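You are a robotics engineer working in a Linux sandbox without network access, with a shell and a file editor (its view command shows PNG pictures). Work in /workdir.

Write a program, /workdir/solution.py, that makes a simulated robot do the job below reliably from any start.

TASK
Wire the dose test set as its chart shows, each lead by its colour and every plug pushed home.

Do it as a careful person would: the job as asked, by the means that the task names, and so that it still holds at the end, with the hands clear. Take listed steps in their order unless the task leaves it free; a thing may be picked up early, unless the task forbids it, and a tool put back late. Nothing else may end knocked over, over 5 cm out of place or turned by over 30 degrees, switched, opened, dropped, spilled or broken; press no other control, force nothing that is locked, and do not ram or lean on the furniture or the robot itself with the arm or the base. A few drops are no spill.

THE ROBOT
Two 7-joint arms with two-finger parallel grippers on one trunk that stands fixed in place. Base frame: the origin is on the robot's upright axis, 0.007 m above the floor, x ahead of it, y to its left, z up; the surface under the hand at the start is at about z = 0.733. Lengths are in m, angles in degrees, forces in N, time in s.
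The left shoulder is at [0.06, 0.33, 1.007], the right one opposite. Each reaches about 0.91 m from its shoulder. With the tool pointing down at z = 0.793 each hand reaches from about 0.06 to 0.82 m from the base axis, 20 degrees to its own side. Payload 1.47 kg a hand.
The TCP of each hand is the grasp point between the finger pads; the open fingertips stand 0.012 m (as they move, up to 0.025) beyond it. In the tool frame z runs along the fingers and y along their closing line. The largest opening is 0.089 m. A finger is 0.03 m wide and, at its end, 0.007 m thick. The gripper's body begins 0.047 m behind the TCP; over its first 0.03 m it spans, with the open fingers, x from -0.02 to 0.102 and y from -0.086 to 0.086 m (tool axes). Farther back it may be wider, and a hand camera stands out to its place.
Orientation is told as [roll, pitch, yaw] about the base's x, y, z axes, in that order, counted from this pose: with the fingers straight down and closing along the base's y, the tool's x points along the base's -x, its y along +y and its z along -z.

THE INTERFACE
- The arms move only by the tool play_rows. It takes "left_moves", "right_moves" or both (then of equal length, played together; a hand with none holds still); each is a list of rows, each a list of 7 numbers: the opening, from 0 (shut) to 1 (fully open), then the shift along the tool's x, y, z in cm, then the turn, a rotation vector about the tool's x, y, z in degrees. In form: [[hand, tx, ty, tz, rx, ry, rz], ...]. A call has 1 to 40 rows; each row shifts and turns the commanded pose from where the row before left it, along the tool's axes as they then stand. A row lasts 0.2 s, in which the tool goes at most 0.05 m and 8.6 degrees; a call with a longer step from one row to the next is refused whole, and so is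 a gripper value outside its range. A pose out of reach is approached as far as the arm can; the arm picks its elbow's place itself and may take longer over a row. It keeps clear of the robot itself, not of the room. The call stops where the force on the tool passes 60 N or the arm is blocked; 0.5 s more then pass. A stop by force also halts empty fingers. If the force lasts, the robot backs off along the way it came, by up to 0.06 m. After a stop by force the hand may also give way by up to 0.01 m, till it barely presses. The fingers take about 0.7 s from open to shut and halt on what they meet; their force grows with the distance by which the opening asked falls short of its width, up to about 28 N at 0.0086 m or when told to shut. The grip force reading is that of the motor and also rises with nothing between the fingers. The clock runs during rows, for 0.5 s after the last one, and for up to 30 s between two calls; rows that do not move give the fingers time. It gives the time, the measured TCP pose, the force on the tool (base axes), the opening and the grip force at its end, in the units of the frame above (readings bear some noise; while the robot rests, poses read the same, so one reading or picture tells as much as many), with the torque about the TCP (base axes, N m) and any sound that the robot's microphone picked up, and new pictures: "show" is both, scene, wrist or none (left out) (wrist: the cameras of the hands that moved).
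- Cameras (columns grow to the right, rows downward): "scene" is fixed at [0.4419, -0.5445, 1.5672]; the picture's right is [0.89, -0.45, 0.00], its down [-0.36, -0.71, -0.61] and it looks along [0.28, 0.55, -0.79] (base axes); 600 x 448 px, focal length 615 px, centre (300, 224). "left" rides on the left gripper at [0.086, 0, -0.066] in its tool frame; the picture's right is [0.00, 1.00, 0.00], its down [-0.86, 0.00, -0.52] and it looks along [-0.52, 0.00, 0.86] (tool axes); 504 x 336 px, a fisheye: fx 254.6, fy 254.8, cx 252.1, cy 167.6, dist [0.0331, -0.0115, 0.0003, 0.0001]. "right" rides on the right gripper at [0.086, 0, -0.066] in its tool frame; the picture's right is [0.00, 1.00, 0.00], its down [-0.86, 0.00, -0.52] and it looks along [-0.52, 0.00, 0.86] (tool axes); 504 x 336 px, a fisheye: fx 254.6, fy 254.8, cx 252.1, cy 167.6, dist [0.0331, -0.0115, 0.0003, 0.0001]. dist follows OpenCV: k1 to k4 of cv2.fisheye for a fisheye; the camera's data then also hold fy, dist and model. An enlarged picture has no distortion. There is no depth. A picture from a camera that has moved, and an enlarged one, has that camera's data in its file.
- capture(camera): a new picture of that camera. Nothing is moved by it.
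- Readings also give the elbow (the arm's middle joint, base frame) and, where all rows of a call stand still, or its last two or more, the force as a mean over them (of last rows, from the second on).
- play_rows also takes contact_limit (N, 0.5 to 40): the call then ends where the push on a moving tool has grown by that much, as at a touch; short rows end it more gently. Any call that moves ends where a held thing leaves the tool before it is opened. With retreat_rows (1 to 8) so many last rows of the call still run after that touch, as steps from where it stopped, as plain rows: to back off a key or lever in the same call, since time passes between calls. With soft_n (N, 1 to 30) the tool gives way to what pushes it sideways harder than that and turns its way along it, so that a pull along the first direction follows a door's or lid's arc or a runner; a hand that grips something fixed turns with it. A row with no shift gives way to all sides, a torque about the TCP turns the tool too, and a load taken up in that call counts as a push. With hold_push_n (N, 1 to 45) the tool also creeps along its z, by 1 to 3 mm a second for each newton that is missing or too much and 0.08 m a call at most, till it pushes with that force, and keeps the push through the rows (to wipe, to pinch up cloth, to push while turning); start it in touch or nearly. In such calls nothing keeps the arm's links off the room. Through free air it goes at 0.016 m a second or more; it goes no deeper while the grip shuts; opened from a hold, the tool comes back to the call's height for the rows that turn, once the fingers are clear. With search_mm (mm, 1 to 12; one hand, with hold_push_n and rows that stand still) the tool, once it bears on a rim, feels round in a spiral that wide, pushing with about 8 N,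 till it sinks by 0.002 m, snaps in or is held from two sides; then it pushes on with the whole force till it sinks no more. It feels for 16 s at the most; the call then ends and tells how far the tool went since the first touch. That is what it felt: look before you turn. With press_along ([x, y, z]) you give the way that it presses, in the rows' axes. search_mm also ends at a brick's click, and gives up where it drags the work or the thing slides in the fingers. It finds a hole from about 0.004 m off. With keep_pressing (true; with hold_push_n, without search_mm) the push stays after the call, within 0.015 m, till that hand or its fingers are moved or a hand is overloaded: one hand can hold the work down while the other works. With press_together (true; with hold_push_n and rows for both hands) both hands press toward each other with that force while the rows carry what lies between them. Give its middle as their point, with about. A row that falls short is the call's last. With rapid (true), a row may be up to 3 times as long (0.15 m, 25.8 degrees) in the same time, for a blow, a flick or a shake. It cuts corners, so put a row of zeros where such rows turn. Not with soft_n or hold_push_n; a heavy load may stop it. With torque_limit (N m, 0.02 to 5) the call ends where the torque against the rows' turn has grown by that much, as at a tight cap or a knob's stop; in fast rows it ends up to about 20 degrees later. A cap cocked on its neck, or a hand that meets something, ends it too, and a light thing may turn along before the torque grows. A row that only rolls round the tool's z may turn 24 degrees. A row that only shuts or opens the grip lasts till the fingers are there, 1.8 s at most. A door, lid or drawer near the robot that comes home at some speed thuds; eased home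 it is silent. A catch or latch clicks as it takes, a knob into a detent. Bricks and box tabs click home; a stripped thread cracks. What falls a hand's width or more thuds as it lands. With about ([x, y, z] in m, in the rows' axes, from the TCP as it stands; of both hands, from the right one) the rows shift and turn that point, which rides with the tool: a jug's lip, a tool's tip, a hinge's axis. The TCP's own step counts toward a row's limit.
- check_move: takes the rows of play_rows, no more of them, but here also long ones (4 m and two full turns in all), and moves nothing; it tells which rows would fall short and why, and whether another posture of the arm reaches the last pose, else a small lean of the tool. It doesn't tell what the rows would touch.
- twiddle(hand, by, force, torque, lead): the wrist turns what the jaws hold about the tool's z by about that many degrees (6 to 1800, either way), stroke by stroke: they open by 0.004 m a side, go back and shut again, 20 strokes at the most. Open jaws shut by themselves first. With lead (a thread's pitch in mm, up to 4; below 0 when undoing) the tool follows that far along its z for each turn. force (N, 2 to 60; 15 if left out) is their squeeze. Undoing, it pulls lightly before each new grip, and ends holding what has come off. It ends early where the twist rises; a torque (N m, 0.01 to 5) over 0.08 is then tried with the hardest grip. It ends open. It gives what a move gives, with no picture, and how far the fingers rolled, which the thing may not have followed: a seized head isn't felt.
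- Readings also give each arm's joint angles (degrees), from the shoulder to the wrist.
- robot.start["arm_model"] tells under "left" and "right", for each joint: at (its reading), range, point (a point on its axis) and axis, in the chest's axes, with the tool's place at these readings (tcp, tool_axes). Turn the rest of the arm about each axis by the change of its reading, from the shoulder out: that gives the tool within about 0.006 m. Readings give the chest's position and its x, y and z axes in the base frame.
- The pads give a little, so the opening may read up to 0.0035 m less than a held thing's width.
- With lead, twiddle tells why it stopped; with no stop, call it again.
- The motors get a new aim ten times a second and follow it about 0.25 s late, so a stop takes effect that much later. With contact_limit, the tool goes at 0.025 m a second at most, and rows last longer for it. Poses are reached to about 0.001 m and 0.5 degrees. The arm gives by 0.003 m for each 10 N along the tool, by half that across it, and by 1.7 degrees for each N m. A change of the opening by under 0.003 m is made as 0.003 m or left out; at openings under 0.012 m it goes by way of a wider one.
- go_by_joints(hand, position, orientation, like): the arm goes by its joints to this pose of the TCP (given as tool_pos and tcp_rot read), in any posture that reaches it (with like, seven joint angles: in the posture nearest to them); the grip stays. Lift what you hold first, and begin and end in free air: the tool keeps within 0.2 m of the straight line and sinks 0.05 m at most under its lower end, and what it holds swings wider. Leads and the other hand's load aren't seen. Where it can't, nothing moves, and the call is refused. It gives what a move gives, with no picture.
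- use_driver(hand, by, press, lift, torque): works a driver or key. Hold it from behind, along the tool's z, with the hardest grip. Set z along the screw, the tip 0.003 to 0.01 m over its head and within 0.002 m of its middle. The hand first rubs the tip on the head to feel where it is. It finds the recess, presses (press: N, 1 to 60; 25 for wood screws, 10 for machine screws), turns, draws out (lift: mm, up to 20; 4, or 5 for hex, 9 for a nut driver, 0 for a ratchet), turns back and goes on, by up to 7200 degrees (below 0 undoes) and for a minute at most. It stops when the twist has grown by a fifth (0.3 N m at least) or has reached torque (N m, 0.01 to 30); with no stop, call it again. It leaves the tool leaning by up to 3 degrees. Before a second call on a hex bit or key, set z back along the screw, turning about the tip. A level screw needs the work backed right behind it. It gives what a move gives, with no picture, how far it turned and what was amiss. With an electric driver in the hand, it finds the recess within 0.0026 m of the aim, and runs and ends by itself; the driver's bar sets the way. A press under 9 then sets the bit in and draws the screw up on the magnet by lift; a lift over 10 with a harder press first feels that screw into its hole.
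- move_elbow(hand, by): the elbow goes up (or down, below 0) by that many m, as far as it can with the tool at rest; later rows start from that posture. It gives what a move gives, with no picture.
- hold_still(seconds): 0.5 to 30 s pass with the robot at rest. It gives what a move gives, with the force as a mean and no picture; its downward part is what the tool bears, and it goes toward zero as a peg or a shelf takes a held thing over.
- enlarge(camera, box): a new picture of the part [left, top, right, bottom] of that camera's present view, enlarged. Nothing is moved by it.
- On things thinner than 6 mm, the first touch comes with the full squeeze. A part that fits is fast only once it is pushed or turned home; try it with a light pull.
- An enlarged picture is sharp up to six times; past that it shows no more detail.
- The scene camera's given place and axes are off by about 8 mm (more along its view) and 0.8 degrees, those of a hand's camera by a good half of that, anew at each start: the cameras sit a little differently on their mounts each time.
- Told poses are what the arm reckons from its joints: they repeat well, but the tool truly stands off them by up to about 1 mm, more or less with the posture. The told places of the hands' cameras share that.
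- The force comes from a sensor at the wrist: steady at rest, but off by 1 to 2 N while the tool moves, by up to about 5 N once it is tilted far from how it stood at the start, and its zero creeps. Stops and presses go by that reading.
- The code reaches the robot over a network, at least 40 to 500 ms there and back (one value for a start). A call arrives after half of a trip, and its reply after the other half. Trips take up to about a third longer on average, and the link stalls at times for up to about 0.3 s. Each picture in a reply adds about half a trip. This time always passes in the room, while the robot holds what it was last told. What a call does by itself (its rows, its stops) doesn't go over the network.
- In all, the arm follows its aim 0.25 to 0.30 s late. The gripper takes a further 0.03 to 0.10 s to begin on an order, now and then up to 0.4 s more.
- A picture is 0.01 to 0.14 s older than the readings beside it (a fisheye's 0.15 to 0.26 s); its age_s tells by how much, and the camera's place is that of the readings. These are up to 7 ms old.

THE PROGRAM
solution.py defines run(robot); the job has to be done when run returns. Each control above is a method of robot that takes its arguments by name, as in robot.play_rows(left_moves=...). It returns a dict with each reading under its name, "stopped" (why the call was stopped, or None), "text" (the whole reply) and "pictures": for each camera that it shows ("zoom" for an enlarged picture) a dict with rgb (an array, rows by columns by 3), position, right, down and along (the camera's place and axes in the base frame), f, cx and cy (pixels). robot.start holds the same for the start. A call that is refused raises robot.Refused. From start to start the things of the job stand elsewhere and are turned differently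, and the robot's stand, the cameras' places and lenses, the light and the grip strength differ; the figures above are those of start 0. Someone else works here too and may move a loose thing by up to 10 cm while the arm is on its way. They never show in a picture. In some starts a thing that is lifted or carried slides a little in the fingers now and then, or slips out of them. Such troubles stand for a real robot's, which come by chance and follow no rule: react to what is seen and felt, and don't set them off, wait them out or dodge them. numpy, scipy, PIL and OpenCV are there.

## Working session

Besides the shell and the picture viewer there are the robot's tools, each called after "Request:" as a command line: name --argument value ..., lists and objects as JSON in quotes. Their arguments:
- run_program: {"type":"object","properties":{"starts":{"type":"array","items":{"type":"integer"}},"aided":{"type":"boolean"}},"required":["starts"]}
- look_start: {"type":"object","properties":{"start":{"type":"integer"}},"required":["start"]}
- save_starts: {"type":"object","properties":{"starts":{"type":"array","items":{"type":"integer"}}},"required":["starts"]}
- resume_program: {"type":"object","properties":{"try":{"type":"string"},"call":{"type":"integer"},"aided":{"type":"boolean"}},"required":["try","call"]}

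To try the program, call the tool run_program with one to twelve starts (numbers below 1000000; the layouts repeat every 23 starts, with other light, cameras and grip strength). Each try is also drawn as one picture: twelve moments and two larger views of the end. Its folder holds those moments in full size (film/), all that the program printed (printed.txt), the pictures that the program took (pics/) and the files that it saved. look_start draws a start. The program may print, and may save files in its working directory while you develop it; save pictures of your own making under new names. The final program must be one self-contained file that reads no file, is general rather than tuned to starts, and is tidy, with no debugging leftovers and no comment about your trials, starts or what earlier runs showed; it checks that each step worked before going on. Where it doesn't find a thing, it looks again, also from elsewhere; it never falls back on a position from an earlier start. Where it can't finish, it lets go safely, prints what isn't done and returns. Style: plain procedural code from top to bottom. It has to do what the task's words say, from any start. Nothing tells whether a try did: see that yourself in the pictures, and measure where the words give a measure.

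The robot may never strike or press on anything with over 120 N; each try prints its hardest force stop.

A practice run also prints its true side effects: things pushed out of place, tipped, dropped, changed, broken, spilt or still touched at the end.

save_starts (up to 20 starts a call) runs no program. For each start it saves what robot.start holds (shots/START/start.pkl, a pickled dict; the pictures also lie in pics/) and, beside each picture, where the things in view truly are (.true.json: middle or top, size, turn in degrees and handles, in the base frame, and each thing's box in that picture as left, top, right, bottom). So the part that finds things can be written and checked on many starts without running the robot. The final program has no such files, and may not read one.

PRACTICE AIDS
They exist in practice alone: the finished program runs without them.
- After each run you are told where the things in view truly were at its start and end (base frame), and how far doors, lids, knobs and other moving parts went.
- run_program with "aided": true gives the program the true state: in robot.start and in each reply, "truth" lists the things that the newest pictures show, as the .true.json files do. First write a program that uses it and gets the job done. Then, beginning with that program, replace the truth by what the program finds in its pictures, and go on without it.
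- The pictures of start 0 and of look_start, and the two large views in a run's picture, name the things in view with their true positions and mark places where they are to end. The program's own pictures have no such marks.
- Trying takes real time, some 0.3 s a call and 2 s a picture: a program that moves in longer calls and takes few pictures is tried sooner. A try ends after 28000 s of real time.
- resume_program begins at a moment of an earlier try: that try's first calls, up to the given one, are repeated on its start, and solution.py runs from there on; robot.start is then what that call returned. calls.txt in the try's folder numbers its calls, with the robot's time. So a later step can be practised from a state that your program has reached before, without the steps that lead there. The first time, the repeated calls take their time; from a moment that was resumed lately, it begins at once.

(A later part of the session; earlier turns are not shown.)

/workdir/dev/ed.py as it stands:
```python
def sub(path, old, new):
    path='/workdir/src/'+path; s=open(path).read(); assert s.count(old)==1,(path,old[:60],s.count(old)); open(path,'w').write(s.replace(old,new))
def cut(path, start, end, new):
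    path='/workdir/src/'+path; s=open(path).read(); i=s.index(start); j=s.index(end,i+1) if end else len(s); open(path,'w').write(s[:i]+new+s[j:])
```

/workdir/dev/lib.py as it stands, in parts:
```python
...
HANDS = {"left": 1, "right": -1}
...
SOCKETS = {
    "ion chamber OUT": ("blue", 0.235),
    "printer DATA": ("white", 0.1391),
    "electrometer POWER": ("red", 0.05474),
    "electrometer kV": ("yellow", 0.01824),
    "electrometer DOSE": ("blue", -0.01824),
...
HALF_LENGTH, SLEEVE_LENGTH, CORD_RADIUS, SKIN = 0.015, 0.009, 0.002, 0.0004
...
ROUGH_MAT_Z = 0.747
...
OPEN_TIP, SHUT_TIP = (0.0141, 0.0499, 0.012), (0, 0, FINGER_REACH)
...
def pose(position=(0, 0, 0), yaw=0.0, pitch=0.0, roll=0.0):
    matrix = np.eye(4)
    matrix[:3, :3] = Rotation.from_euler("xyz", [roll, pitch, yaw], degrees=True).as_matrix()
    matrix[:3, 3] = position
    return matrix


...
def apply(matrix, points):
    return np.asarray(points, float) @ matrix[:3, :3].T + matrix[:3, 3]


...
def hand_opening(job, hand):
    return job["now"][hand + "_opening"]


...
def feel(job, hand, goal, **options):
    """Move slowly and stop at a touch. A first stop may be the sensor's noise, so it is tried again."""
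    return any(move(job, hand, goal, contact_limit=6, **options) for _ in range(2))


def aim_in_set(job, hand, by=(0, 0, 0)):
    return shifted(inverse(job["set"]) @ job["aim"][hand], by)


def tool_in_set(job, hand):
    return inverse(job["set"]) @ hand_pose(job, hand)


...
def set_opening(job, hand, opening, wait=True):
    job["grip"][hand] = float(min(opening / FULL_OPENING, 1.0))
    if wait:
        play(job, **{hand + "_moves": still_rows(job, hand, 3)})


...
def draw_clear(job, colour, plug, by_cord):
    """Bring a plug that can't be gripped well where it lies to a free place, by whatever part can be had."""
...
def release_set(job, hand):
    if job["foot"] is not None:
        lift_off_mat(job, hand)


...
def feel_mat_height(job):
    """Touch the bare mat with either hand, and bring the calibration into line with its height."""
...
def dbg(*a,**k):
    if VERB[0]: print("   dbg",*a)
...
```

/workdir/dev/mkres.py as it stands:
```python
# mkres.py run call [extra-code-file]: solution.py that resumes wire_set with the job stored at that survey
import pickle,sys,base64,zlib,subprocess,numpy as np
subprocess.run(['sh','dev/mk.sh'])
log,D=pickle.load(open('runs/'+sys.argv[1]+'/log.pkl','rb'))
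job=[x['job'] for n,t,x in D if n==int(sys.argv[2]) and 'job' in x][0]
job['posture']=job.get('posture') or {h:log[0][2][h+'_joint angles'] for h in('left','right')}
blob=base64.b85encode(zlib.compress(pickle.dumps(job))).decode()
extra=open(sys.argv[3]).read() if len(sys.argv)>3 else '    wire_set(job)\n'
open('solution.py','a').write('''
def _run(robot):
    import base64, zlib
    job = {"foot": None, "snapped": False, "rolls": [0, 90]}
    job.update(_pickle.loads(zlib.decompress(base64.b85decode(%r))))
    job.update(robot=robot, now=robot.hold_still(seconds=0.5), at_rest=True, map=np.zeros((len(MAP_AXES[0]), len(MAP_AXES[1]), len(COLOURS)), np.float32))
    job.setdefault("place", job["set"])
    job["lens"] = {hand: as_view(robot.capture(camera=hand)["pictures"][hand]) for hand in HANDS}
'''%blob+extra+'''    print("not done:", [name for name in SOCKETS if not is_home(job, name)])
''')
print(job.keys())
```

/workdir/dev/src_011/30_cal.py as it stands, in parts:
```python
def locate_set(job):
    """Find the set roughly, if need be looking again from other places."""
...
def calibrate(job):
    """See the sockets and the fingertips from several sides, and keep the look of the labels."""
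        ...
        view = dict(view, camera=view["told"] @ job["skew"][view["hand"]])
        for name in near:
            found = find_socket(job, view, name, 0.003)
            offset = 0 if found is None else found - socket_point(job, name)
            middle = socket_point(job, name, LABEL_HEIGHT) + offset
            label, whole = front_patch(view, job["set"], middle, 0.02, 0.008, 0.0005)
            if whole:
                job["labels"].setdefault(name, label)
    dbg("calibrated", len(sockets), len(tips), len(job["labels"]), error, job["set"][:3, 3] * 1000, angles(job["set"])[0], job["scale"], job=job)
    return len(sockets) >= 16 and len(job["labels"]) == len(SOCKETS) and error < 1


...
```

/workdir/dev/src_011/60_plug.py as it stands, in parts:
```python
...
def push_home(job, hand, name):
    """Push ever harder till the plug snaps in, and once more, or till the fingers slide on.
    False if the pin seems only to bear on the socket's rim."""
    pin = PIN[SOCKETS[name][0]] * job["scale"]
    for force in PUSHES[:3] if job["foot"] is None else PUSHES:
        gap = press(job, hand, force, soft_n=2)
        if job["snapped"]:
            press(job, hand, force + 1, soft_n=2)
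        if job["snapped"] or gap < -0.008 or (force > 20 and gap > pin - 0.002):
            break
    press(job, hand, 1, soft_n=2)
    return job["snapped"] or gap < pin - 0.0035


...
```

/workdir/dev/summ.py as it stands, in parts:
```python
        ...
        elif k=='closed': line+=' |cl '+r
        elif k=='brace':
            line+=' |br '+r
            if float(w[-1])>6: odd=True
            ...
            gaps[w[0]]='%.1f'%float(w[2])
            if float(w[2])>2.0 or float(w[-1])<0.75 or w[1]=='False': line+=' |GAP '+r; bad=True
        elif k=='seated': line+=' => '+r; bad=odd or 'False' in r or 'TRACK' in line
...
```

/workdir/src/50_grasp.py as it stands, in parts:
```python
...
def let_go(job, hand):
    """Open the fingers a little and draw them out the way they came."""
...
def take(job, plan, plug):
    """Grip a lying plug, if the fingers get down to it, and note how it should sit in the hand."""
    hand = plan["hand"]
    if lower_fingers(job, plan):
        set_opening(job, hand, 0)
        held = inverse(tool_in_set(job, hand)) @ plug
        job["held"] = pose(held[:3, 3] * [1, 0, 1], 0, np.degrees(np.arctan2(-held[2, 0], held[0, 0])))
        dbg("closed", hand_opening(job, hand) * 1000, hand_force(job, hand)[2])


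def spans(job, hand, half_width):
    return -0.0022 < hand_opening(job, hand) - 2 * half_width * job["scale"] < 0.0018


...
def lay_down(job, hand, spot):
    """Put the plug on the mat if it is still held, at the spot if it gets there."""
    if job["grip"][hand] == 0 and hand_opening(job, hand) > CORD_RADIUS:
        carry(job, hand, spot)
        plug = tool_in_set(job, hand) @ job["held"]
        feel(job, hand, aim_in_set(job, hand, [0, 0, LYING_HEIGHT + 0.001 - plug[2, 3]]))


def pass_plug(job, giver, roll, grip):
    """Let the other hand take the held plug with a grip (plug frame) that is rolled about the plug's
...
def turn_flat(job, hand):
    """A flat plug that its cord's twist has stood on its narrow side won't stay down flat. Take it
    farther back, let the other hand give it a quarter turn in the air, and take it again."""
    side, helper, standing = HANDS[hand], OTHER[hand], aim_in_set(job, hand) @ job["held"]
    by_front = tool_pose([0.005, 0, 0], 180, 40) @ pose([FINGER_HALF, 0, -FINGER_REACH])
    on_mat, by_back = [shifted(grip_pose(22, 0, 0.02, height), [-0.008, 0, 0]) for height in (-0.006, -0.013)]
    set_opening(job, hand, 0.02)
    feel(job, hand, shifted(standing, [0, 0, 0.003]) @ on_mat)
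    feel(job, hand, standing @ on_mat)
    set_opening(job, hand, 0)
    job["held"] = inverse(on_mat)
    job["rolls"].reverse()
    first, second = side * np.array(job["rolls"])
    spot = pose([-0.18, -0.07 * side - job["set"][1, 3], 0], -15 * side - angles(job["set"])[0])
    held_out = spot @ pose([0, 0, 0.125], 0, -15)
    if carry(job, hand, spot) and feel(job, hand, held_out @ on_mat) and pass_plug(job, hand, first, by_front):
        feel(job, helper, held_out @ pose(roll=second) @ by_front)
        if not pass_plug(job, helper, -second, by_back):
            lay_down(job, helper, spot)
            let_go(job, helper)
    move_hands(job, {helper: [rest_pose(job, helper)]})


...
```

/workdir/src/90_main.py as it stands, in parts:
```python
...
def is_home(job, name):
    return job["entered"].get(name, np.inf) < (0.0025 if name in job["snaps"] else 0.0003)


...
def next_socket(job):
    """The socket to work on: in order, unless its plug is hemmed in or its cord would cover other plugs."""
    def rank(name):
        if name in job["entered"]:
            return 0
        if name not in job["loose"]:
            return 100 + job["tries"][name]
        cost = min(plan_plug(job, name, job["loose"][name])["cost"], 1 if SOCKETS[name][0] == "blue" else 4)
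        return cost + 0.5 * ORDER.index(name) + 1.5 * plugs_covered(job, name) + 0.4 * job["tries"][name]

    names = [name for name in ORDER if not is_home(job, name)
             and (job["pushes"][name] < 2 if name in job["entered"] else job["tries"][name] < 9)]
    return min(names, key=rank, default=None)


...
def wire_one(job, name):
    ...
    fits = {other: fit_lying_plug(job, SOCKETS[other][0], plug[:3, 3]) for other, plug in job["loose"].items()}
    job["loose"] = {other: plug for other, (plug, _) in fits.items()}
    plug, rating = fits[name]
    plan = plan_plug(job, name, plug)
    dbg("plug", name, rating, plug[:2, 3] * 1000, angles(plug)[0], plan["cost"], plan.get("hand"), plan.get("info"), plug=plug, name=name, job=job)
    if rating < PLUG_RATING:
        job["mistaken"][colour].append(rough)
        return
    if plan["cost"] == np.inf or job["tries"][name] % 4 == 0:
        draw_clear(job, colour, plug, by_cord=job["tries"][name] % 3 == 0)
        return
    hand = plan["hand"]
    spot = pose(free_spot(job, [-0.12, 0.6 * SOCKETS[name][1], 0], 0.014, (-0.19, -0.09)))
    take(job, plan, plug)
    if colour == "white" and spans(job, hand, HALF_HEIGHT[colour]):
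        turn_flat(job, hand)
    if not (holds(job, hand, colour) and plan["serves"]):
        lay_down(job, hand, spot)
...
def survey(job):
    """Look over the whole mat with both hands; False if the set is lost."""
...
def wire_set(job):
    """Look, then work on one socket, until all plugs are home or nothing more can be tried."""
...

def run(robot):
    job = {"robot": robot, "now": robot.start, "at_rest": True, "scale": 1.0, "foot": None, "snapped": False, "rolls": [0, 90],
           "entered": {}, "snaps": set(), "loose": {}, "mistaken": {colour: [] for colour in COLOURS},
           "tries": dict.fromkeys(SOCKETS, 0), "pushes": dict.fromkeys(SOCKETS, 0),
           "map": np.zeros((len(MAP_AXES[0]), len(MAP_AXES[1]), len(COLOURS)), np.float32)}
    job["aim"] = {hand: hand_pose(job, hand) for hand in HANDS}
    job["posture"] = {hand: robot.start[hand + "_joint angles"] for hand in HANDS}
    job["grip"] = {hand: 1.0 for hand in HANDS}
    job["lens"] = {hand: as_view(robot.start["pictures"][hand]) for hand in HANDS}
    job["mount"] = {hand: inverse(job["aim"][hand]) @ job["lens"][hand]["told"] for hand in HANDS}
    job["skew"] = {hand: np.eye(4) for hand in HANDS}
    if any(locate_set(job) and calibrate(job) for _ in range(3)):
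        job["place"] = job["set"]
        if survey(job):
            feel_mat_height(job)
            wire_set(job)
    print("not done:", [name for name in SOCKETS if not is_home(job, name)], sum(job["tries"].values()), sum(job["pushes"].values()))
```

```bash
cd /workdir && python3 - <<'E'
import sys; sys.path.insert(0,'dev')
from ed import *
sub('50_grasp.py','''    job["rolls"].reverse()
    first, second = side * np.array(job["rolls"])
''','')
sub('50_grasp.py','pass_plug(job, hand, first, by_front)','pass_plug(job, hand, 0, by_front)')
sub('50_grasp.py','pose(roll=second)','pose(roll=90 * side)')
sub('50_grasp.py','-second, by_back','-90 * side, by_back')
sub('90_main.py',' "rolls": [0, 90],','')
sub('50_grasp.py','''        set_opening(job, hand, 0)
        near = middle''','''        set_opening(job, hand, 0)
    if grips_something(job, hand):
        near = middle''')
sub('50_grasp.py','''    if job["grip"][hand] == 0 and hand_opening(job, hand) > CORD_RADIUS:
''','''    if grips_something(job, hand):
''')
sub('50_grasp.py','''def spans(''','''def grips_something(job, hand):
    return job["grip"][hand] == 0 and hand_opening(job, hand) > 0.001


def spans(''')
cut('90_main.py','    if any(locate_set',None,'''    try:
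        if any(locate_set(job) and calibrate(job) and survey(job) for _ in range(3)):
            feel_mat_height(job)
            wire_set(job)
        else:
            print("The dose test set was not found.")
    except robot.Refused as refusal:
        print("The robot refused a call:", refusal)
        with suppress(robot.Refused):
            give_up(job)
    missing = [name for name in SOCKETS if not is_home(job, name)]
    print("Not done, no plug is home in: " + ", ".join(missing) if missing else "All eight plugs are home.")
''')
sub('90_main.py','''def run(robot):''','''def give_up(job):
    """Let go of the set, put down what is held and take the hands away."""
    for hand in sorted(HANDS, key=lambda hand: hand_opening(job, hand)):
        release_set(job, hand)
        if grips_something(job, hand):
            feel(job, hand, aim_in_set(job, hand, [0, 0, 0.003 - apply(tool_in_set(job, hand), SHUT_TIP)[2]]))
        let_go(job, hand)


def run(robot):''')
sub('90_main.py','''"scale": 1.0, "foot": None, "snapped": False,
''','''"set": pose([0, 0, ROUGH_MAT_Z]), "scale": 1.0,
           "foot": None, "snapped": False,
''')
sub('30_cal.py','''    dbg("calibrated"''','''    job["place"] = job["set"]
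    dbg("calibrated"''')
E
grep -h "shift" runs/0{09,10}*/debug.txt | awk '{print $NF}' | sort -n | tr '\n' ' '; sed -i 's/, "rolls": \[0, 90\]//' dev/mkres.py; sh dev/mk.sh; cp -r src dev/src_018
```

```text
0.0 0.0 2.0 2.8 2.8 2.8 2.9 2.9 3.2 3.2 3.2 3.6 3.7 4.1 5.6 6.0 6.0 6.1 6.4 6.5 6.5 6.5 6.5 6.7 6.8 7.1 7.3 11.6 12.0 12.9 13.3 16.8 16.8 17.1 17.2 17.3 17.6 17.6 20.4 20.4 20.8 20.8 20.9 20.9 21.2 21.2 21.2 22.1 
```

Request:
run_program --starts '[7,10,11,13,31,32,35,37]' --aided true

```text
start 7: the program ran to its end; ended at 919 s after 481 calls; force stops 0; side effects: none; picture: runs/018_start7/film.png
truly, at the start (base frame, m): blue test lead middle [0.59, -0.068, 0.751]; blue plug middle [0.608, 0.14, 0.755], turned 11.0 degrees; blue plug middle [0.566, -0.261, 0.755], turned 150.0 degrees; red test lead middle [0.532, -0.057, 0.751]; red plug middle [0.535, 0.148, 0.755], turned -3.0 degrees; red plug middle [0.517, -0.262, 0.755], turned 177.0 degrees; white test lead middle [0.482, -0.057, 0.751]; white plug middle [0.491, 0.149, 0.754], turned -3.0 degrees; white plug middle [0.488, -0.243, 0.754], turned 143.0 degrees; yellow test lead middle [0.458, -0.047, 0.754]; yellow plug middle [0.435, 0.109, 0.755], turned 32.0 degrees; yellow plug middle [0.451, -0.218, 0.755], turned -157.0 degrees; dose test set middle [0.559, -0.059, 0.787], turned -93.0 degrees
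truly, at the end (base frame, m): blue test lead middle [0.551, 0.013, 0.771]; blue plug middle [0.633, 0.167, 0.788], turned -92.0 degrees; blue plug middle [0.623, -0.079, 0.788], turned -92.0 degrees; red test lead middle [0.547, -0.123, 0.767]; red plug middle [0.616, -0.008, 0.787], turned -93.0 degrees; red plug middle [0.604, -0.289, 0.788], turned -95.0 degrees; white test lead middle [0.52, -0.046, 0.767]; white plug middle [0.62, 0.074, 0.787], turned -93.0 degrees; white plug middle [0.611, -0.114, 0.787], turned -93.0 degrees; yellow test lead middle [0.512, -0.146, 0.768]; yellow plug middle [0.617, -0.043, 0.788], turned -93.0 degrees; yellow plug middle [0.61, -0.197, 0.788], turned -92.0 degrees; dose test set middle [0.558, -0.059, 0.787], turned -93.0 degrees
All eight plugs are home.

start 10: the program ran to its end; ended at 934 s after 500 calls; force stops 0; side effects: none; picture: runs/018_start10/film.png
truly, at the start (base frame, m): blue test lead middle [0.566, 0.1, 0.746]; blue plug middle [0.531, 0.309, 0.75], turned 8.0 degrees; blue plug middle [0.626, -0.094, 0.75], turned -159.0 degrees; red test lead middle [0.53, 0.095, 0.746]; red plug middle [0.506, 0.278, 0.75], turned 32.0 degrees; red plug middle [0.55, -0.085, 0.75], turned -148.0 degrees; white test lead middle [0.483, 0.07, 0.746]; white plug middle [0.459, 0.266, 0.749], turned 14.0 degrees; white plug middle [0.523, -0.113, 0.749], turned -161.0 degrees; yellow test lead middle [0.462, 0.078, 0.746]; yellow plug middle [0.425, 0.265, 0.75], turned 21.0 degrees; yellow plug middle [0.471, -0.114, 0.75], turned 173.0 degrees; dose test set middle [0.55, 0.094, 0.782], turned -82.0 degrees
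truly, at the end (base frame, m): blue test lead middle [0.536, 0.156, 0.766]; blue plug middle [0.596, 0.324, 0.783], turned -83.0 degrees; blue plug middle [0.632, 0.08, 0.783], turned -82.0 degrees; red test lead middle [0.551, -0.004, 0.765]; red plug middle [0.612, 0.15, 0.783], turned -83.0 degrees; red plug middle [0.653, -0.129, 0.782], turned -83.0 degrees; white test lead middle [0.52, 0.1, 0.762]; white plug middle [0.6, 0.23, 0.782], turned -81.0 degrees; white plug middle [0.627, 0.044, 0.782], turned -81.0 degrees; yellow test lead middle [0.538, -0.005, 0.766]; yellow plug middle [0.619, 0.115, 0.783], turned -82.0 degrees; yellow plug middle [0.641, -0.037, 0.783], turned -82.0 degrees; dose test set middle [0.564, 0.089, 0.782], turned -82.0 degrees
All eight plugs are home.

start 11: the program ran to its end; ended at 895 s after 452 calls; force stops 0; side effects: none; picture: runs/018_start11/film.png
truly, at the start (base frame, m): blue test lead middle [0.657, 0.178, 0.746]; blue plug middle [0.631, 0.377, 0.749], turned 8.0 degrees; blue plug middle [0.671, -0.024, 0.749], turned -167.0 degrees; red test lead middle [0.651, 0.177, 0.747]; red plug middle [0.605, 0.35, 0.749], turned 31.0 degrees; red plug middle [0.617, -0.016, 0.749], turned 162.0 degrees; white test lead middle [0.566, 0.147, 0.745]; white plug middle [0.541, 0.328, 0.748], turned -1.0 degrees; white plug middle [0.585, -0.028, 0.748], turned -124.0 degrees; yellow test lead middle [0.526, 0.153, 0.745]; yellow plug middle [0.502, 0.357, 0.749], turned 5.0 degrees; yellow plug middle [0.541, -0.054, 0.749], turned -174.0 degrees; dose test set middle [0.64, 0.163, 0.781], turned -85.0 degrees
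truly, at the end (base frame, m): blue test lead middle [0.655, 0.239, 0.758]; blue plug middle [0.702, 0.394, 0.781], turned -86.0 degrees; blue plug middle [0.718, 0.15, 0.781], turned -86.0 degrees; red test lead middle [0.652, 0.083, 0.767]; red plug middle [0.704, 0.22, 0.781], turned -87.0 degrees; red plug middle [0.722, -0.06, 0.781], turned -89.0 degrees; white test lead middle [0.616, 0.172, 0.76]; white plug middle [0.699, 0.301, 0.781], turned -86.0 degrees; white plug middle [0.71, 0.113, 0.782], turned -83.0 degrees; yellow test lead middle [0.621, 0.083, 0.765]; yellow plug middle [0.708, 0.185, 0.781], turned -87.0 degrees; yellow plug middle [0.718, 0.032, 0.782], turned -86.0 degrees; dose test set middle [0.652, 0.163, 0.781], turned -86.0 degrees
All eight plugs are home.

start 13: the program ran to its end; ended at 1143 s after 545 calls; force stops 0; side effects: none; picture: runs/018_start13/film.png
truly, at the start (base frame, m): blue test lead middle [0.604, -0.013, 0.742]; blue plug middle [0.66, 0.18, 0.746], turned -54.0 degrees; blue plug middle [0.636, -0.219, 0.746], turned -173.0 degrees; red test lead middle [0.56, 0.002, 0.742]; red plug middle [0.55, 0.192, 0.746], turned 9.0 degrees; red plug middle [0.584, -0.18, 0.746], turned -151.0 degrees; white test lead middle [0.534, 0.003, 0.742]; white plug middle [0.528, 0.203, 0.745], turned 2.0 degrees; white plug middle [0.554, -0.186, 0.745], turned -157.0 degrees; yellow test lead middle [0.499, 0.008, 0.742]; yellow plug middle [0.484, 0.204, 0.746], turned 6.0 degrees; yellow plug middle [0.477, -0.194, 0.746], turned -179.0 degrees
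truly, at the end (base frame, m): blue test lead middle [0.593, 0.074, 0.763]; blue plug middle [0.67, 0.233, 0.779], turned -88.0 degrees; blue plug middle [0.68, -0.015, 0.779], turned -88.0 degrees; red test lead middle [0.591, -0.07, 0.755]; red plug middle [0.667, 0.056, 0.778], turned -88.0 degrees; red plug middle [0.678, -0.227, 0.778], turned -91.0 degrees; white test lead middle [0.57, 0.016, 0.757]; white plug middle [0.664, 0.138, 0.778], turned -88.0 degrees; white plug middle [0.671, -0.052, 0.778], turned -87.0 degrees; yellow test lead middle [0.576, -0.063, 0.766]; yellow plug middle [0.671, 0.02, 0.779], turned -89.0 degrees; yellow plug middle [0.677, -0.134, 0.779], turned -88.0 degrees; dose test set middle [0.613, 0.0, 0.778], turned -88.0 degrees
All eight plugs are home.

start 31: the program ran to its end; ended at 1069 s after 451 calls; force stops 0; side effects: none; picture: runs/018_start31/film.png
truly, at the start (base frame, m): blue test lead middle [0.558, 0.057, 0.743]; blue plug middle [0.544, 0.267, 0.748], turned -27.0 degrees; blue plug middle [0.613, -0.133, 0.748], turned -108.0 degrees; red test lead middle [0.535, 0.054, 0.743]; red plug middle [0.495, 0.26, 0.748], turned 3.0 degrees; red plug middle [0.524, -0.159, 0.748], turned 176.0 degrees; white test lead middle [0.482, 0.055, 0.743]; white plug middle [0.445, 0.263, 0.747], turned 2.0 degrees; white plug middle [0.477, -0.16, 0.747], turned 180.0 degrees; yellow test lead middle [0.466, 0.065, 0.745]; yellow plug middle [0.419, 0.279, 0.748], turned 9.0 degrees; yellow plug middle [0.437, -0.122, 0.748], turned 115.0 degrees; dose test set middle [0.553, 0.06, 0.781], turned -88.0 degrees; wiring chart middle [0.865, 0.069, 0.869], turned -84.0 degrees
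truly, at the end (base frame, m): blue test lead middle [0.538, 0.146, 0.762]; blue plug middle [0.615, 0.305, 0.782], turned -88.0 degrees; blue plug middle [0.622, 0.043, 0.782], turned -88.0 degrees; red test lead middle [0.547, -0.01, 0.76]; red plug middle [0.61, 0.118, 0.782], turned -88.0 degrees; red plug middle [0.618, -0.18, 0.782], turned -91.0 degrees; white test lead middle [0.511, 0.085, 0.759]; white plug middle [0.607, 0.205, 0.782], turned -88.0 degrees; white plug middle [0.612, 0.005, 0.782], turned -87.0 degrees; yellow test lead middle [0.51, 0.019, 0.765]; yellow plug middle [0.613, 0.081, 0.782], turned 91.0 degrees; yellow plug middle [0.618, -0.082, 0.782], turned 92.0 degrees; dose test set middle [0.552, 0.06, 0.781], turned -88.0 degrees
All eight plugs are home.

start 32: the program ran to its end; ended at 850 s after 448 calls; force stops 0; side effects: none; picture: runs/018_start32/film.png
truly, at the start (base frame, m): blue test lead middle [0.556, 0.041, 0.754]; blue plug middle [0.569, 0.263, 0.758], turned -7.0 degrees; blue plug middle [0.586, -0.174, 0.758], turned -179.0 degrees; red test lead middle [0.531, 0.053, 0.754]; red plug middle [0.52, 0.263, 0.758], turned 5.0 degrees; red plug middle [0.544, -0.152, 0.758], turned 168.0 degrees; white test lead middle [0.476, 0.042, 0.755]; white plug middle [0.409, 0.237, 0.757], turned 10.0 degrees; white plug middle [0.495, -0.168, 0.757], turned -179.0 degrees; yellow test lead middle [0.431, 0.065, 0.754]; yellow plug middle [0.428, 0.261, 0.758], turned 6.0 degrees; yellow plug middle [0.426, -0.129, 0.758], turned 174.0 degrees; dose test set middle [0.564, 0.05, 0.791], turned -87.0 degrees
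truly, at the end (base frame, m): blue test lead middle [0.545, 0.131, 0.775]; blue plug middle [0.62, 0.292, 0.792], turned -87.0 degrees; blue plug middle [0.633, 0.035, 0.792], turned -87.0 degrees; red test lead middle [0.557, -0.019, 0.77]; red plug middle [0.619, 0.108, 0.792], turned -86.0 degrees; red plug middle [0.633, -0.185, 0.792], turned -90.0 degrees; white test lead middle [0.523, 0.069, 0.77]; white plug middle [0.615, 0.194, 0.792], turned -87.0 degrees; white plug middle [0.624, -0.003, 0.792], turned -86.0 degrees; yellow test lead middle [0.517, -0.026, 0.771]; yellow plug middle [0.623, 0.072, 0.792], turned -88.0 degrees; yellow plug middle [0.631, -0.088, 0.792], turned -87.0 degrees; dose test set middle [0.564, 0.05, 0.791], turned -87.0 degrees
All eight plugs are home.

start 35: the program ran to its end; ended at 982 s after 456 calls; force stops 0; side effects: none; picture: runs/018_start35/film.png
truly, at the start (base frame, m): blue test lead middle [0.555, 0.071, 0.75]; blue plug middle [0.549, 0.281, 0.754], turned -9.0 degrees; blue plug middle [0.616, -0.113, 0.754], turned -142.0 degrees; red test lead middle [0.514, 0.074, 0.75]; red plug middle [0.519, 0.279, 0.754], turned 1.0 degrees; red plug middle [0.561, -0.109, 0.754], turned -169.0 degrees; white test lead middle [0.466, 0.051, 0.751]; white plug middle [0.481, 0.249, 0.753], turned 31.0 degrees; white plug middle [0.495, -0.123, 0.753], turned -121.0 degrees; yellow test lead middle [0.454, 0.048, 0.75]; yellow plug middle [0.419, 0.231, 0.754], turned 42.0 degrees; yellow plug middle [0.453, -0.155, 0.754], turned -177.0 degrees; dose test set middle [0.565, 0.068, 0.787], turned -87.0 degrees
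truly, at the end (base frame, m): blue test lead middle [0.548, 0.147, 0.767]; blue plug middle [0.62, 0.309, 0.788], turned -86.0 degrees; blue plug middle [0.634, 0.053, 0.788], turned -87.0 degrees; red test lead middle [0.559, 0.0, 0.769]; red plug middle [0.62, 0.126, 0.788], turned -86.0 degrees; red plug middle [0.637, -0.166, 0.788], turned -90.0 degrees; white test lead middle [0.518, 0.098, 0.764]; white plug middle [0.615, 0.212, 0.788], turned -87.0 degrees; white plug middle [0.626, 0.016, 0.787], turned -86.0 degrees; yellow test lead middle [0.526, -0.022, 0.769]; yellow plug middle [0.625, 0.09, 0.788], turned -87.0 degrees; yellow plug middle [0.634, -0.07, 0.788], turned -86.0 degrees; dose test set middle [0.566, 0.068, 0.787], turned -87.0 degrees
All eight plugs are home.

start 37: the program ran to its end; ended at 1174 s after 498 calls; force stops 0; side effects: none; picture: runs/018_start37/film.png
truly, at the start (base frame, m): blue test lead middle [0.649, 0.054, 0.749]; blue plug middle [0.656, 0.24, 0.753], turned 29.0 degrees; blue plug middle [0.685, -0.116, 0.753], turned -147.0 degrees; red test lead middle [0.588, 0.036, 0.749]; red plug middle [0.598, 0.228, 0.753], turned 16.0 degrees; red plug middle [0.613, -0.137, 0.753], turned -147.0 degrees; white test lead middle [0.573, 0.051, 0.75]; white plug middle [0.564, 0.235, 0.752], turned 20.0 degrees; white plug middle [0.567, -0.135, 0.752], turned -158.0 degrees; yellow test lead middle [0.525, 0.034, 0.749]; yellow plug middle [0.538, 0.23, 0.753], turned 6.0 degrees; yellow plug middle [0.545, -0.155, 0.753], turned -170.0 degrees; dose test set middle [0.637, 0.049, 0.785], turned -90.0 degrees
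truly, at the end (base frame, m): blue test lead middle [0.626, 0.122, 0.766]; blue plug middle [0.706, 0.281, 0.786], turned -90.0 degrees; blue plug middle [0.705, 0.03, 0.786], turned -90.0 degrees; red test lead middle [0.615, -0.032, 0.772]; red plug middle [0.696, 0.103, 0.786], turned -92.0 degrees; red plug middle [0.694, -0.184, 0.786], turned -92.0 degrees; white test lead middle [0.596, 0.068, 0.764]; white plug middle [0.696, 0.186, 0.786], turned -90.0 degrees; white plug middle [0.695, -0.006, 0.785], turned -90.0 degrees; yellow test lead middle [0.594, -0.031, 0.769]; yellow plug middle [0.697, 0.067, 0.786], turned -91.0 degrees; yellow plug middle [0.697, -0.09, 0.786], turned -89.0 degrees; dose test set middle [0.639, 0.049, 0.785], turned -90.0 degrees
All eight plugs are home.
```

```bash
cd /workdir; python3 dev/summ.py runs/018_start* | cut -c1-480
```

```text
== 018_start7 
cal(23 16 8 0.16) |br [-208.4 122.7] 0.0 -0.51 |br [-208.4 -134.4] 0.0 -0.71 |FELT [-0.6 -0.7] DOSE*38 POWER*23 PRINT*18 kV*23 bat*23 prn*23
[355] ion 0.85 [-25.7 202.] 74.5 inf None None |DRAW blue 1.46 left 2 16 4 0 0.99 0 0.68 [-31.8 0.7] |dn 0.61 2.2 F |SHIFT [-50.3 0.7] 6.7 => False False ion*28 sens*23 real 1740 cpu 78 gaps -0.0 0.2 -0.6 0.2 0.4 0.0 1.4 0.4
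== 018_start10 
cal(24 16 8 0.12) |br [-200.6 130.5] 0.0 -0.92 |br [-200.6 -130.5] 0.0 -1.12 |FELT [-1. -1.2]
[56] DOSE 0.86 [-22.9 -187.5] -77.0 inf None None |DRAW blue 1.48 right 2 16 4 0 0.99 0 0.73 [-32.2 -0.7] |dn 0.14 2.0 F |SHIFT [-53.1 -38.6] 6.7 |DRAWSTOP stopped in row 5 (right hand): the force on the tool changed => False False POWER*23
[123] DOSE 0.86 [-74. -223.3] -96.0 1.60 right 8 0 4 4 0.61 0.28 0.77 |dn -0.36 -0.2 F |cl 13.2 -0.1 |br [-204.7 40.7] -20.0 1.88 F[11.7 2.6 34.7] [-0.6 0.3] |ih 1.14 [-0.7 -0.1 0.1] -0.13 [4.2 0.1] |a:-32.1(-0.,-0.1) |8:-12. |13:-10.1 |18:-9.8 |23:-8.8 |28:-7.9 |33:-6. |38:1.6* |39:2.5 |1:2.5(4.5,-0.) => True True |TRACK 8 [10. 2.1 0.8] 0.6 PRINT*18 kV*23
[271] back [-21. 1.3 0.] |br [-200.8 0.] 0.0 0.17 |SLID_BACK [5.9 -1.1 20.3] [-18.1 -1.9] bat*23 prn*18 ion*23
[449] sens 0.86 [-184.1 -202.1] -77.0 0.77 right 8 0 4 0 0.99 0 0.61 |dn 0.93 3.7 F |cl 13.2 4.0 |br [-204.7 -77.1] -20.0 1.72 F[8.6 4.9 38.] [0.2 0.1] |ih 1.24 [-0.6 -0.1 0.4] 0.00 [2.2 -1.1] |a:-16.(-0.1,-0.1) |8:-6.7 |13:-5.1 |18:-1.8* |19:0.5 |1:0.9(-1.3,1.1) => True True |TRACK 12 [4.3 -3.4 0.4] 0.62 real 1901 cpu 90 gaps -0.0 0.4 0.6 0.2 0.2 0.2 0.4 1.0
== 018_start11 
cal(24 16 8 0.13) |br [-207.4 126.] 0.0 -0.44 |br [-157. -122.1] 0.0 -0.14 |FELT [-0.5 -0.1] DOSE*23 POWER*23 kV*18 PRINT*18
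[246] ion 0.84 [-53.1 212.4] 98.5 1.27 left 2 -7 4 0 1 0 0.74 |dn 0.34 0.8 F |cl 13.7 0.0 |br [-199.7 167.7] 38.0 3.24 F[6.8 -1.4 21.2] [-0.2 0.1] |ih 0.95 [-2. 0.2 1.1] 7.44 [0.7 -0.3] |a:-32.2(-0.2,-0.1) |8:-13.3 |13:-9.5 |18:-8.7 |23:-7.3 |28:-2.6 |33:4.7* |34:13.4 |1:13.(-2.1,0.) => True True |TRACK 11 [4.5 -2.2 -2.] 1.12 bat*23 prn*18 sens*23 real 1842 cpu 78 gaps 0.2 0.0 0.4 0.0 0.0 0.4 0.4 1.2
== 018_start13 
cal(23 16 8 0.21) |br [-202.3 127.7] 0.0 -0.26 |br [-190.5 -131.6] 0.0 0.33 |FELT [-0.3 0.3] DOSE*23
[105] PRINT 0.86 [-135.5 -184.7] -70.0 0.78 right 8 0 4 0 0.99 0 0.68 |dn 4.05 0.3  |cl 16.7 0.4 |br [-210.2 5.2] -20.0 1.10 F[12.3 2.8 36.7] [-0.1 0.] |ih 1.10 [0.9 0.4 -1.6] -0.13 [0.4 -0.6] |a:-12.1(-0.5,0.4) |8:-3.1 |13:-0.3 |18:1.5* |19:1.7 |1:1.6(-0.,0.) => True True |GAP DOSE True 0.39 [1.3 2.] 0.74 kV*18
[199] POWER 0.86 [-126.5 195.6] 96.0 1.60 left 22 0 4 0 0.59 0.32 0.75 |dn 3.60 0.5  => False False |GAP DOSE True 0.39 [1.3 2.] 0.72
[216] POWER 0.86 [-126.5 195.6] 96.0 1.53 left 22 0 4 0 0.59 0.25 0.75 |dn 3.50 0.4  => False False |GAP DOSE True 0.78 [1.3 3.3] 0.74
[233] POWER 0.86 [-126. 195.6] 96.0 1.65 left 22 0 4 0 0.59 0.37 0.75 |dn 3.80 0.5  => False False bat*8
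[298] POWER 0.87 [-108. 141.7] 90.0 0.85 left 8 0 4 0 0.99 0 0.75 |DRAW red 0.61 left 8 0 4 0 0.99 0 0.70 [0.5 0.] |dn 0.75 2.6 F |SHIFT [27.5 35.1] 13.3 => False False POWER*18 sens*13
[420] ion 0.85 [-15.8 171.7] 35.5 inf None None |DRAW blue 0.63 left 8 0 4 0 1 0 0.78 [-32.5 0.] |dn 0.25 1.4 F |SHIFT [-60.8 1.2] 6.8 => False False prn*13 ion*23 real 2099 cpu 120 gaps 0.4 0.4 0.2 0.6 -0.2 1.0 0.4 0.2
== 018_start31 
cal(23 16 8 0.16) |br [-208.8 126.1] 0.0 -0.31 |br [-200.5 -130.3] 0.0 -0.61 |FELT [-0.4 -0.6] DOSE*18 POWER*18 PRINT*13 kV*18
[245] ion 0.84 [-73.5 207.1] 60.0 0.73 left 8 0 4 0 0.99 0 0.62 |dn 0.84 2.5 F |cl 14.5 1.8 |br [-208.9 178.9] 20.0 1.18 F[8.4 -4.2 28.3] [-0. 0.1] |ih 0.95 [-2.4 0. 1.2] 0.59 [2. -0.2] |a:-33.3(-0.1,0.1) |8:-15.7 |13:-13.6 |18:-10.6 |23:-3.1 |28:3.7* |29:3.6 |1:3.7(-0.,-1.4) => True True |MENDED left [47.2, -38.4, -24.7] bat*18 prn*18 sens*18 real 1957 cpu 75 gaps 0.2 0.8 0.8 1.0 0.8 0.6 -0.2 0.8
== 018_start32 
cal(23 16 8 0.18) |br [-217.1 111.6] 0.0 -0.74 |br [-184.7 -131.9] 0.0 -0.94 |FELT [-0.7 -0.9] DOSE*13 POWER*8 PRINT*13 ion*13 bat*13 sens*8 prn*38 kV*8 real 1643 cpu 62 gaps 0.0 0.8 0.0 0.8 0.4 1.2 0.2 0.8
== 018_start35 
cal(23 16 8 0.14) |br [-205. 123.8] 0.0 -0.31 |br [-184.7 -123.8] 0.0 -0.51 |FELT [-0.4 -0.5] DOSE*28 POWER*23 PRINT*23 kV*23 bat*23 prn*18 ion*33 sens*23 real 1917 cpu 69 gaps 0.4 -0.2 0.6 0.4 0.8 -0.2 0.2 1.4
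== 018_start37 
cal(24 16 8 0.18) |br [-200.1 128.8] 0.0 -0.01 |br [-208. -144.6] 0.0 -0.31 |FELT [-0. -0.3]
[56] DOSE 0.86 [-28.3 -157.4] -58.5 inf None None |DRAW blue 0.86 right 8 4 4 0 0.99 0 0.86 [-32.5 -0.1] |dn 0.32 1.6 F |SHIFT [-48.9 14.7] 6.8 => False False POWER*23 DOSE*33 PRINT*28
[224] kV 0.87 [-170. 180.7] 96.0 1.09 left 14 0 4 0 0.85 0.12 0.68 |dn 3.96 0.5  => False False kV*28 bat*23 prn*18 ion*33 sens*28 real 2200 cpu 89 gaps 0.2 1.0 0.2 0.4 0.2 0.2 0.2 1.4
```

```bash
cd /workdir && python3 dev/summ.py runs/018_start32 -v | grep "prn\|PRINT" | cut -c1-480; grep -A22 "plug printer" runs/018_start32/debug.txt | grep "push\|aligned" | cut -c1-150; python3 dev/summ.py runs/018_start7 -v | grep "DOSE" | cut -c1-480
```

```text
[146] PRINT 0.86 [-152. -215.3] -94.5 0.82 right 8 0 4 0 0.99 0 0.63 |dn 0.44 2.3 F |cl 17.6 3.5 |br [-197. 5.3] -20.0 1.68 F[9.8 3.4 35.3] [-0.3 -0.3] |ih 1.10 [-0. 0.4 -1.6] 1.38 [1. 0.7] |a:-12.9(-0.,0.3) |8:-1.9 |13:1.3* |14:1.4 |1:1.2(0.5,-0.5) => True True
[341] prn 0.71 [-217.5 198.3] 107.0 2.48 left 14 -4 2 0 0.73 0.96 0.49 |dn 0.63 0.3  |cl 18.0 -0.5 |br [-209.2 78.3] 20.0 1.49 F[10.1 -4.4 35.1] [-0. -0.] |ih 1.04 [0.1 0.5 -1.] 1.77 [0.4 -0.1] |a:-12.8(-0.,0.2) |8:-5. |13:-5.1 |18:-4.9 |23:-4.9 |28:-4.8 |33:-4.7 |38:5.7* |39:6.1 |1:6.4(0.7,2.6) => True True
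[367] aligned [-12.8  -0.    0.2] [-0.1  0.   0.1] [ 0.1  0.2 -1. ] None 
[369] push 8 [-5.  -0.1 -0.1] [-0.3  0.6  0.1] [-8.6  1.1 -0.2] None 
[370] push 13 [-5.1 -0.1  0.3] [-0.5  1.2  0.1] [-13.3   1.6   1.3] None 
[371] push 18 [-4.9  0.1  0.5] [-0.7  1.6  0.1] [-17.7   1.3   1.1] None 
[372] push 23 [-4.9  0.1  0.6] [-0.7  2.  -0. ] [-21.    0.2  -0.9] None 
[373] push 28 [-4.8  0.1  0.7] [-0.7  2.5 -0. ] [-27.6   0.5  -0.6] None 
[374] push 33 [-4.7  0.1  0.8] [-0.8  2.9 -0. ] [-31.9   0.5  -0.8] None 
[375] push 38 [5.7 0.6 3.7] [-0.5  2.2 -0. ] [-18.7  -2.8  -3.6] snap 
[376] push 39 [6.1 0.6 3.4] [-0.5  3.8  0.4] [-36.4   0.2  -1. ] None 
[377] push 1 [6.4 0.7 2.6] [-0.7  0.3  0.2] [-4.2 -1.5 -2. ] None 
[56] DOSE 0.86 [-48.8 -193.2] -118.5 2.12 right 2 7 2 4 0.55 0 0.66 |dn -0.27 0.2 F |cl 13.3 0.5 |br [-204.6 40.7] -20.0 1.67 F[11.4 3.6 35.8] [-0.1 0.3] |ih 1.01 [-0.2 -0.4 -0.2] 0.35 [1.4 -0.2] |a:-31.7(0.1,0.2) |8:-14. |13:-11.1 |18:-10.2 |23:-9.7 |28:-9.6 |33:-9.5 |38:-1.4* |39:-0.6 |1:-0.3(-0.4,0.4) => True True
```

```bash
cd /workdir && python3 - <<'E'
import sys; sys.path.insert(0,'dev')
from ed import *
sub('60_plug.py','''        if job["snapped"]:
            press''','''        if job["snapped"] and gap > -0.003:
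            press''')
sub('90_main.py','''    if plan["cost"] == np.inf or job["tries"][name] % 4 == 0:
        draw_clear(job, colour, plug, by_cord=job["tries"][name] % 3 == 0)''','''    if plan["cost"] == np.inf or job["tries"][name] in (3, 6, 9):
        draw_clear(job, colour, plug, by_cord=job["tries"][name] in (4, 6, 8))''')
sub('90_main.py','job["tries"][name] < 9','job["tries"][name] < 11')
sub('90_main.py','> 24:','> 30:')
s=open('dev/summ.py').read()
s=s.replace("    elif k=='brace':\n","    elif k=='felt': line=short=short+' felt'+r\n    elif k=='brace':\n").replace("float(w[-1])<0.75 or","float(w[-1])<0.7 or")
open('dev/summ.py','w').write(s)
E
sh dev/mk.sh
```

```text
(no output)
```

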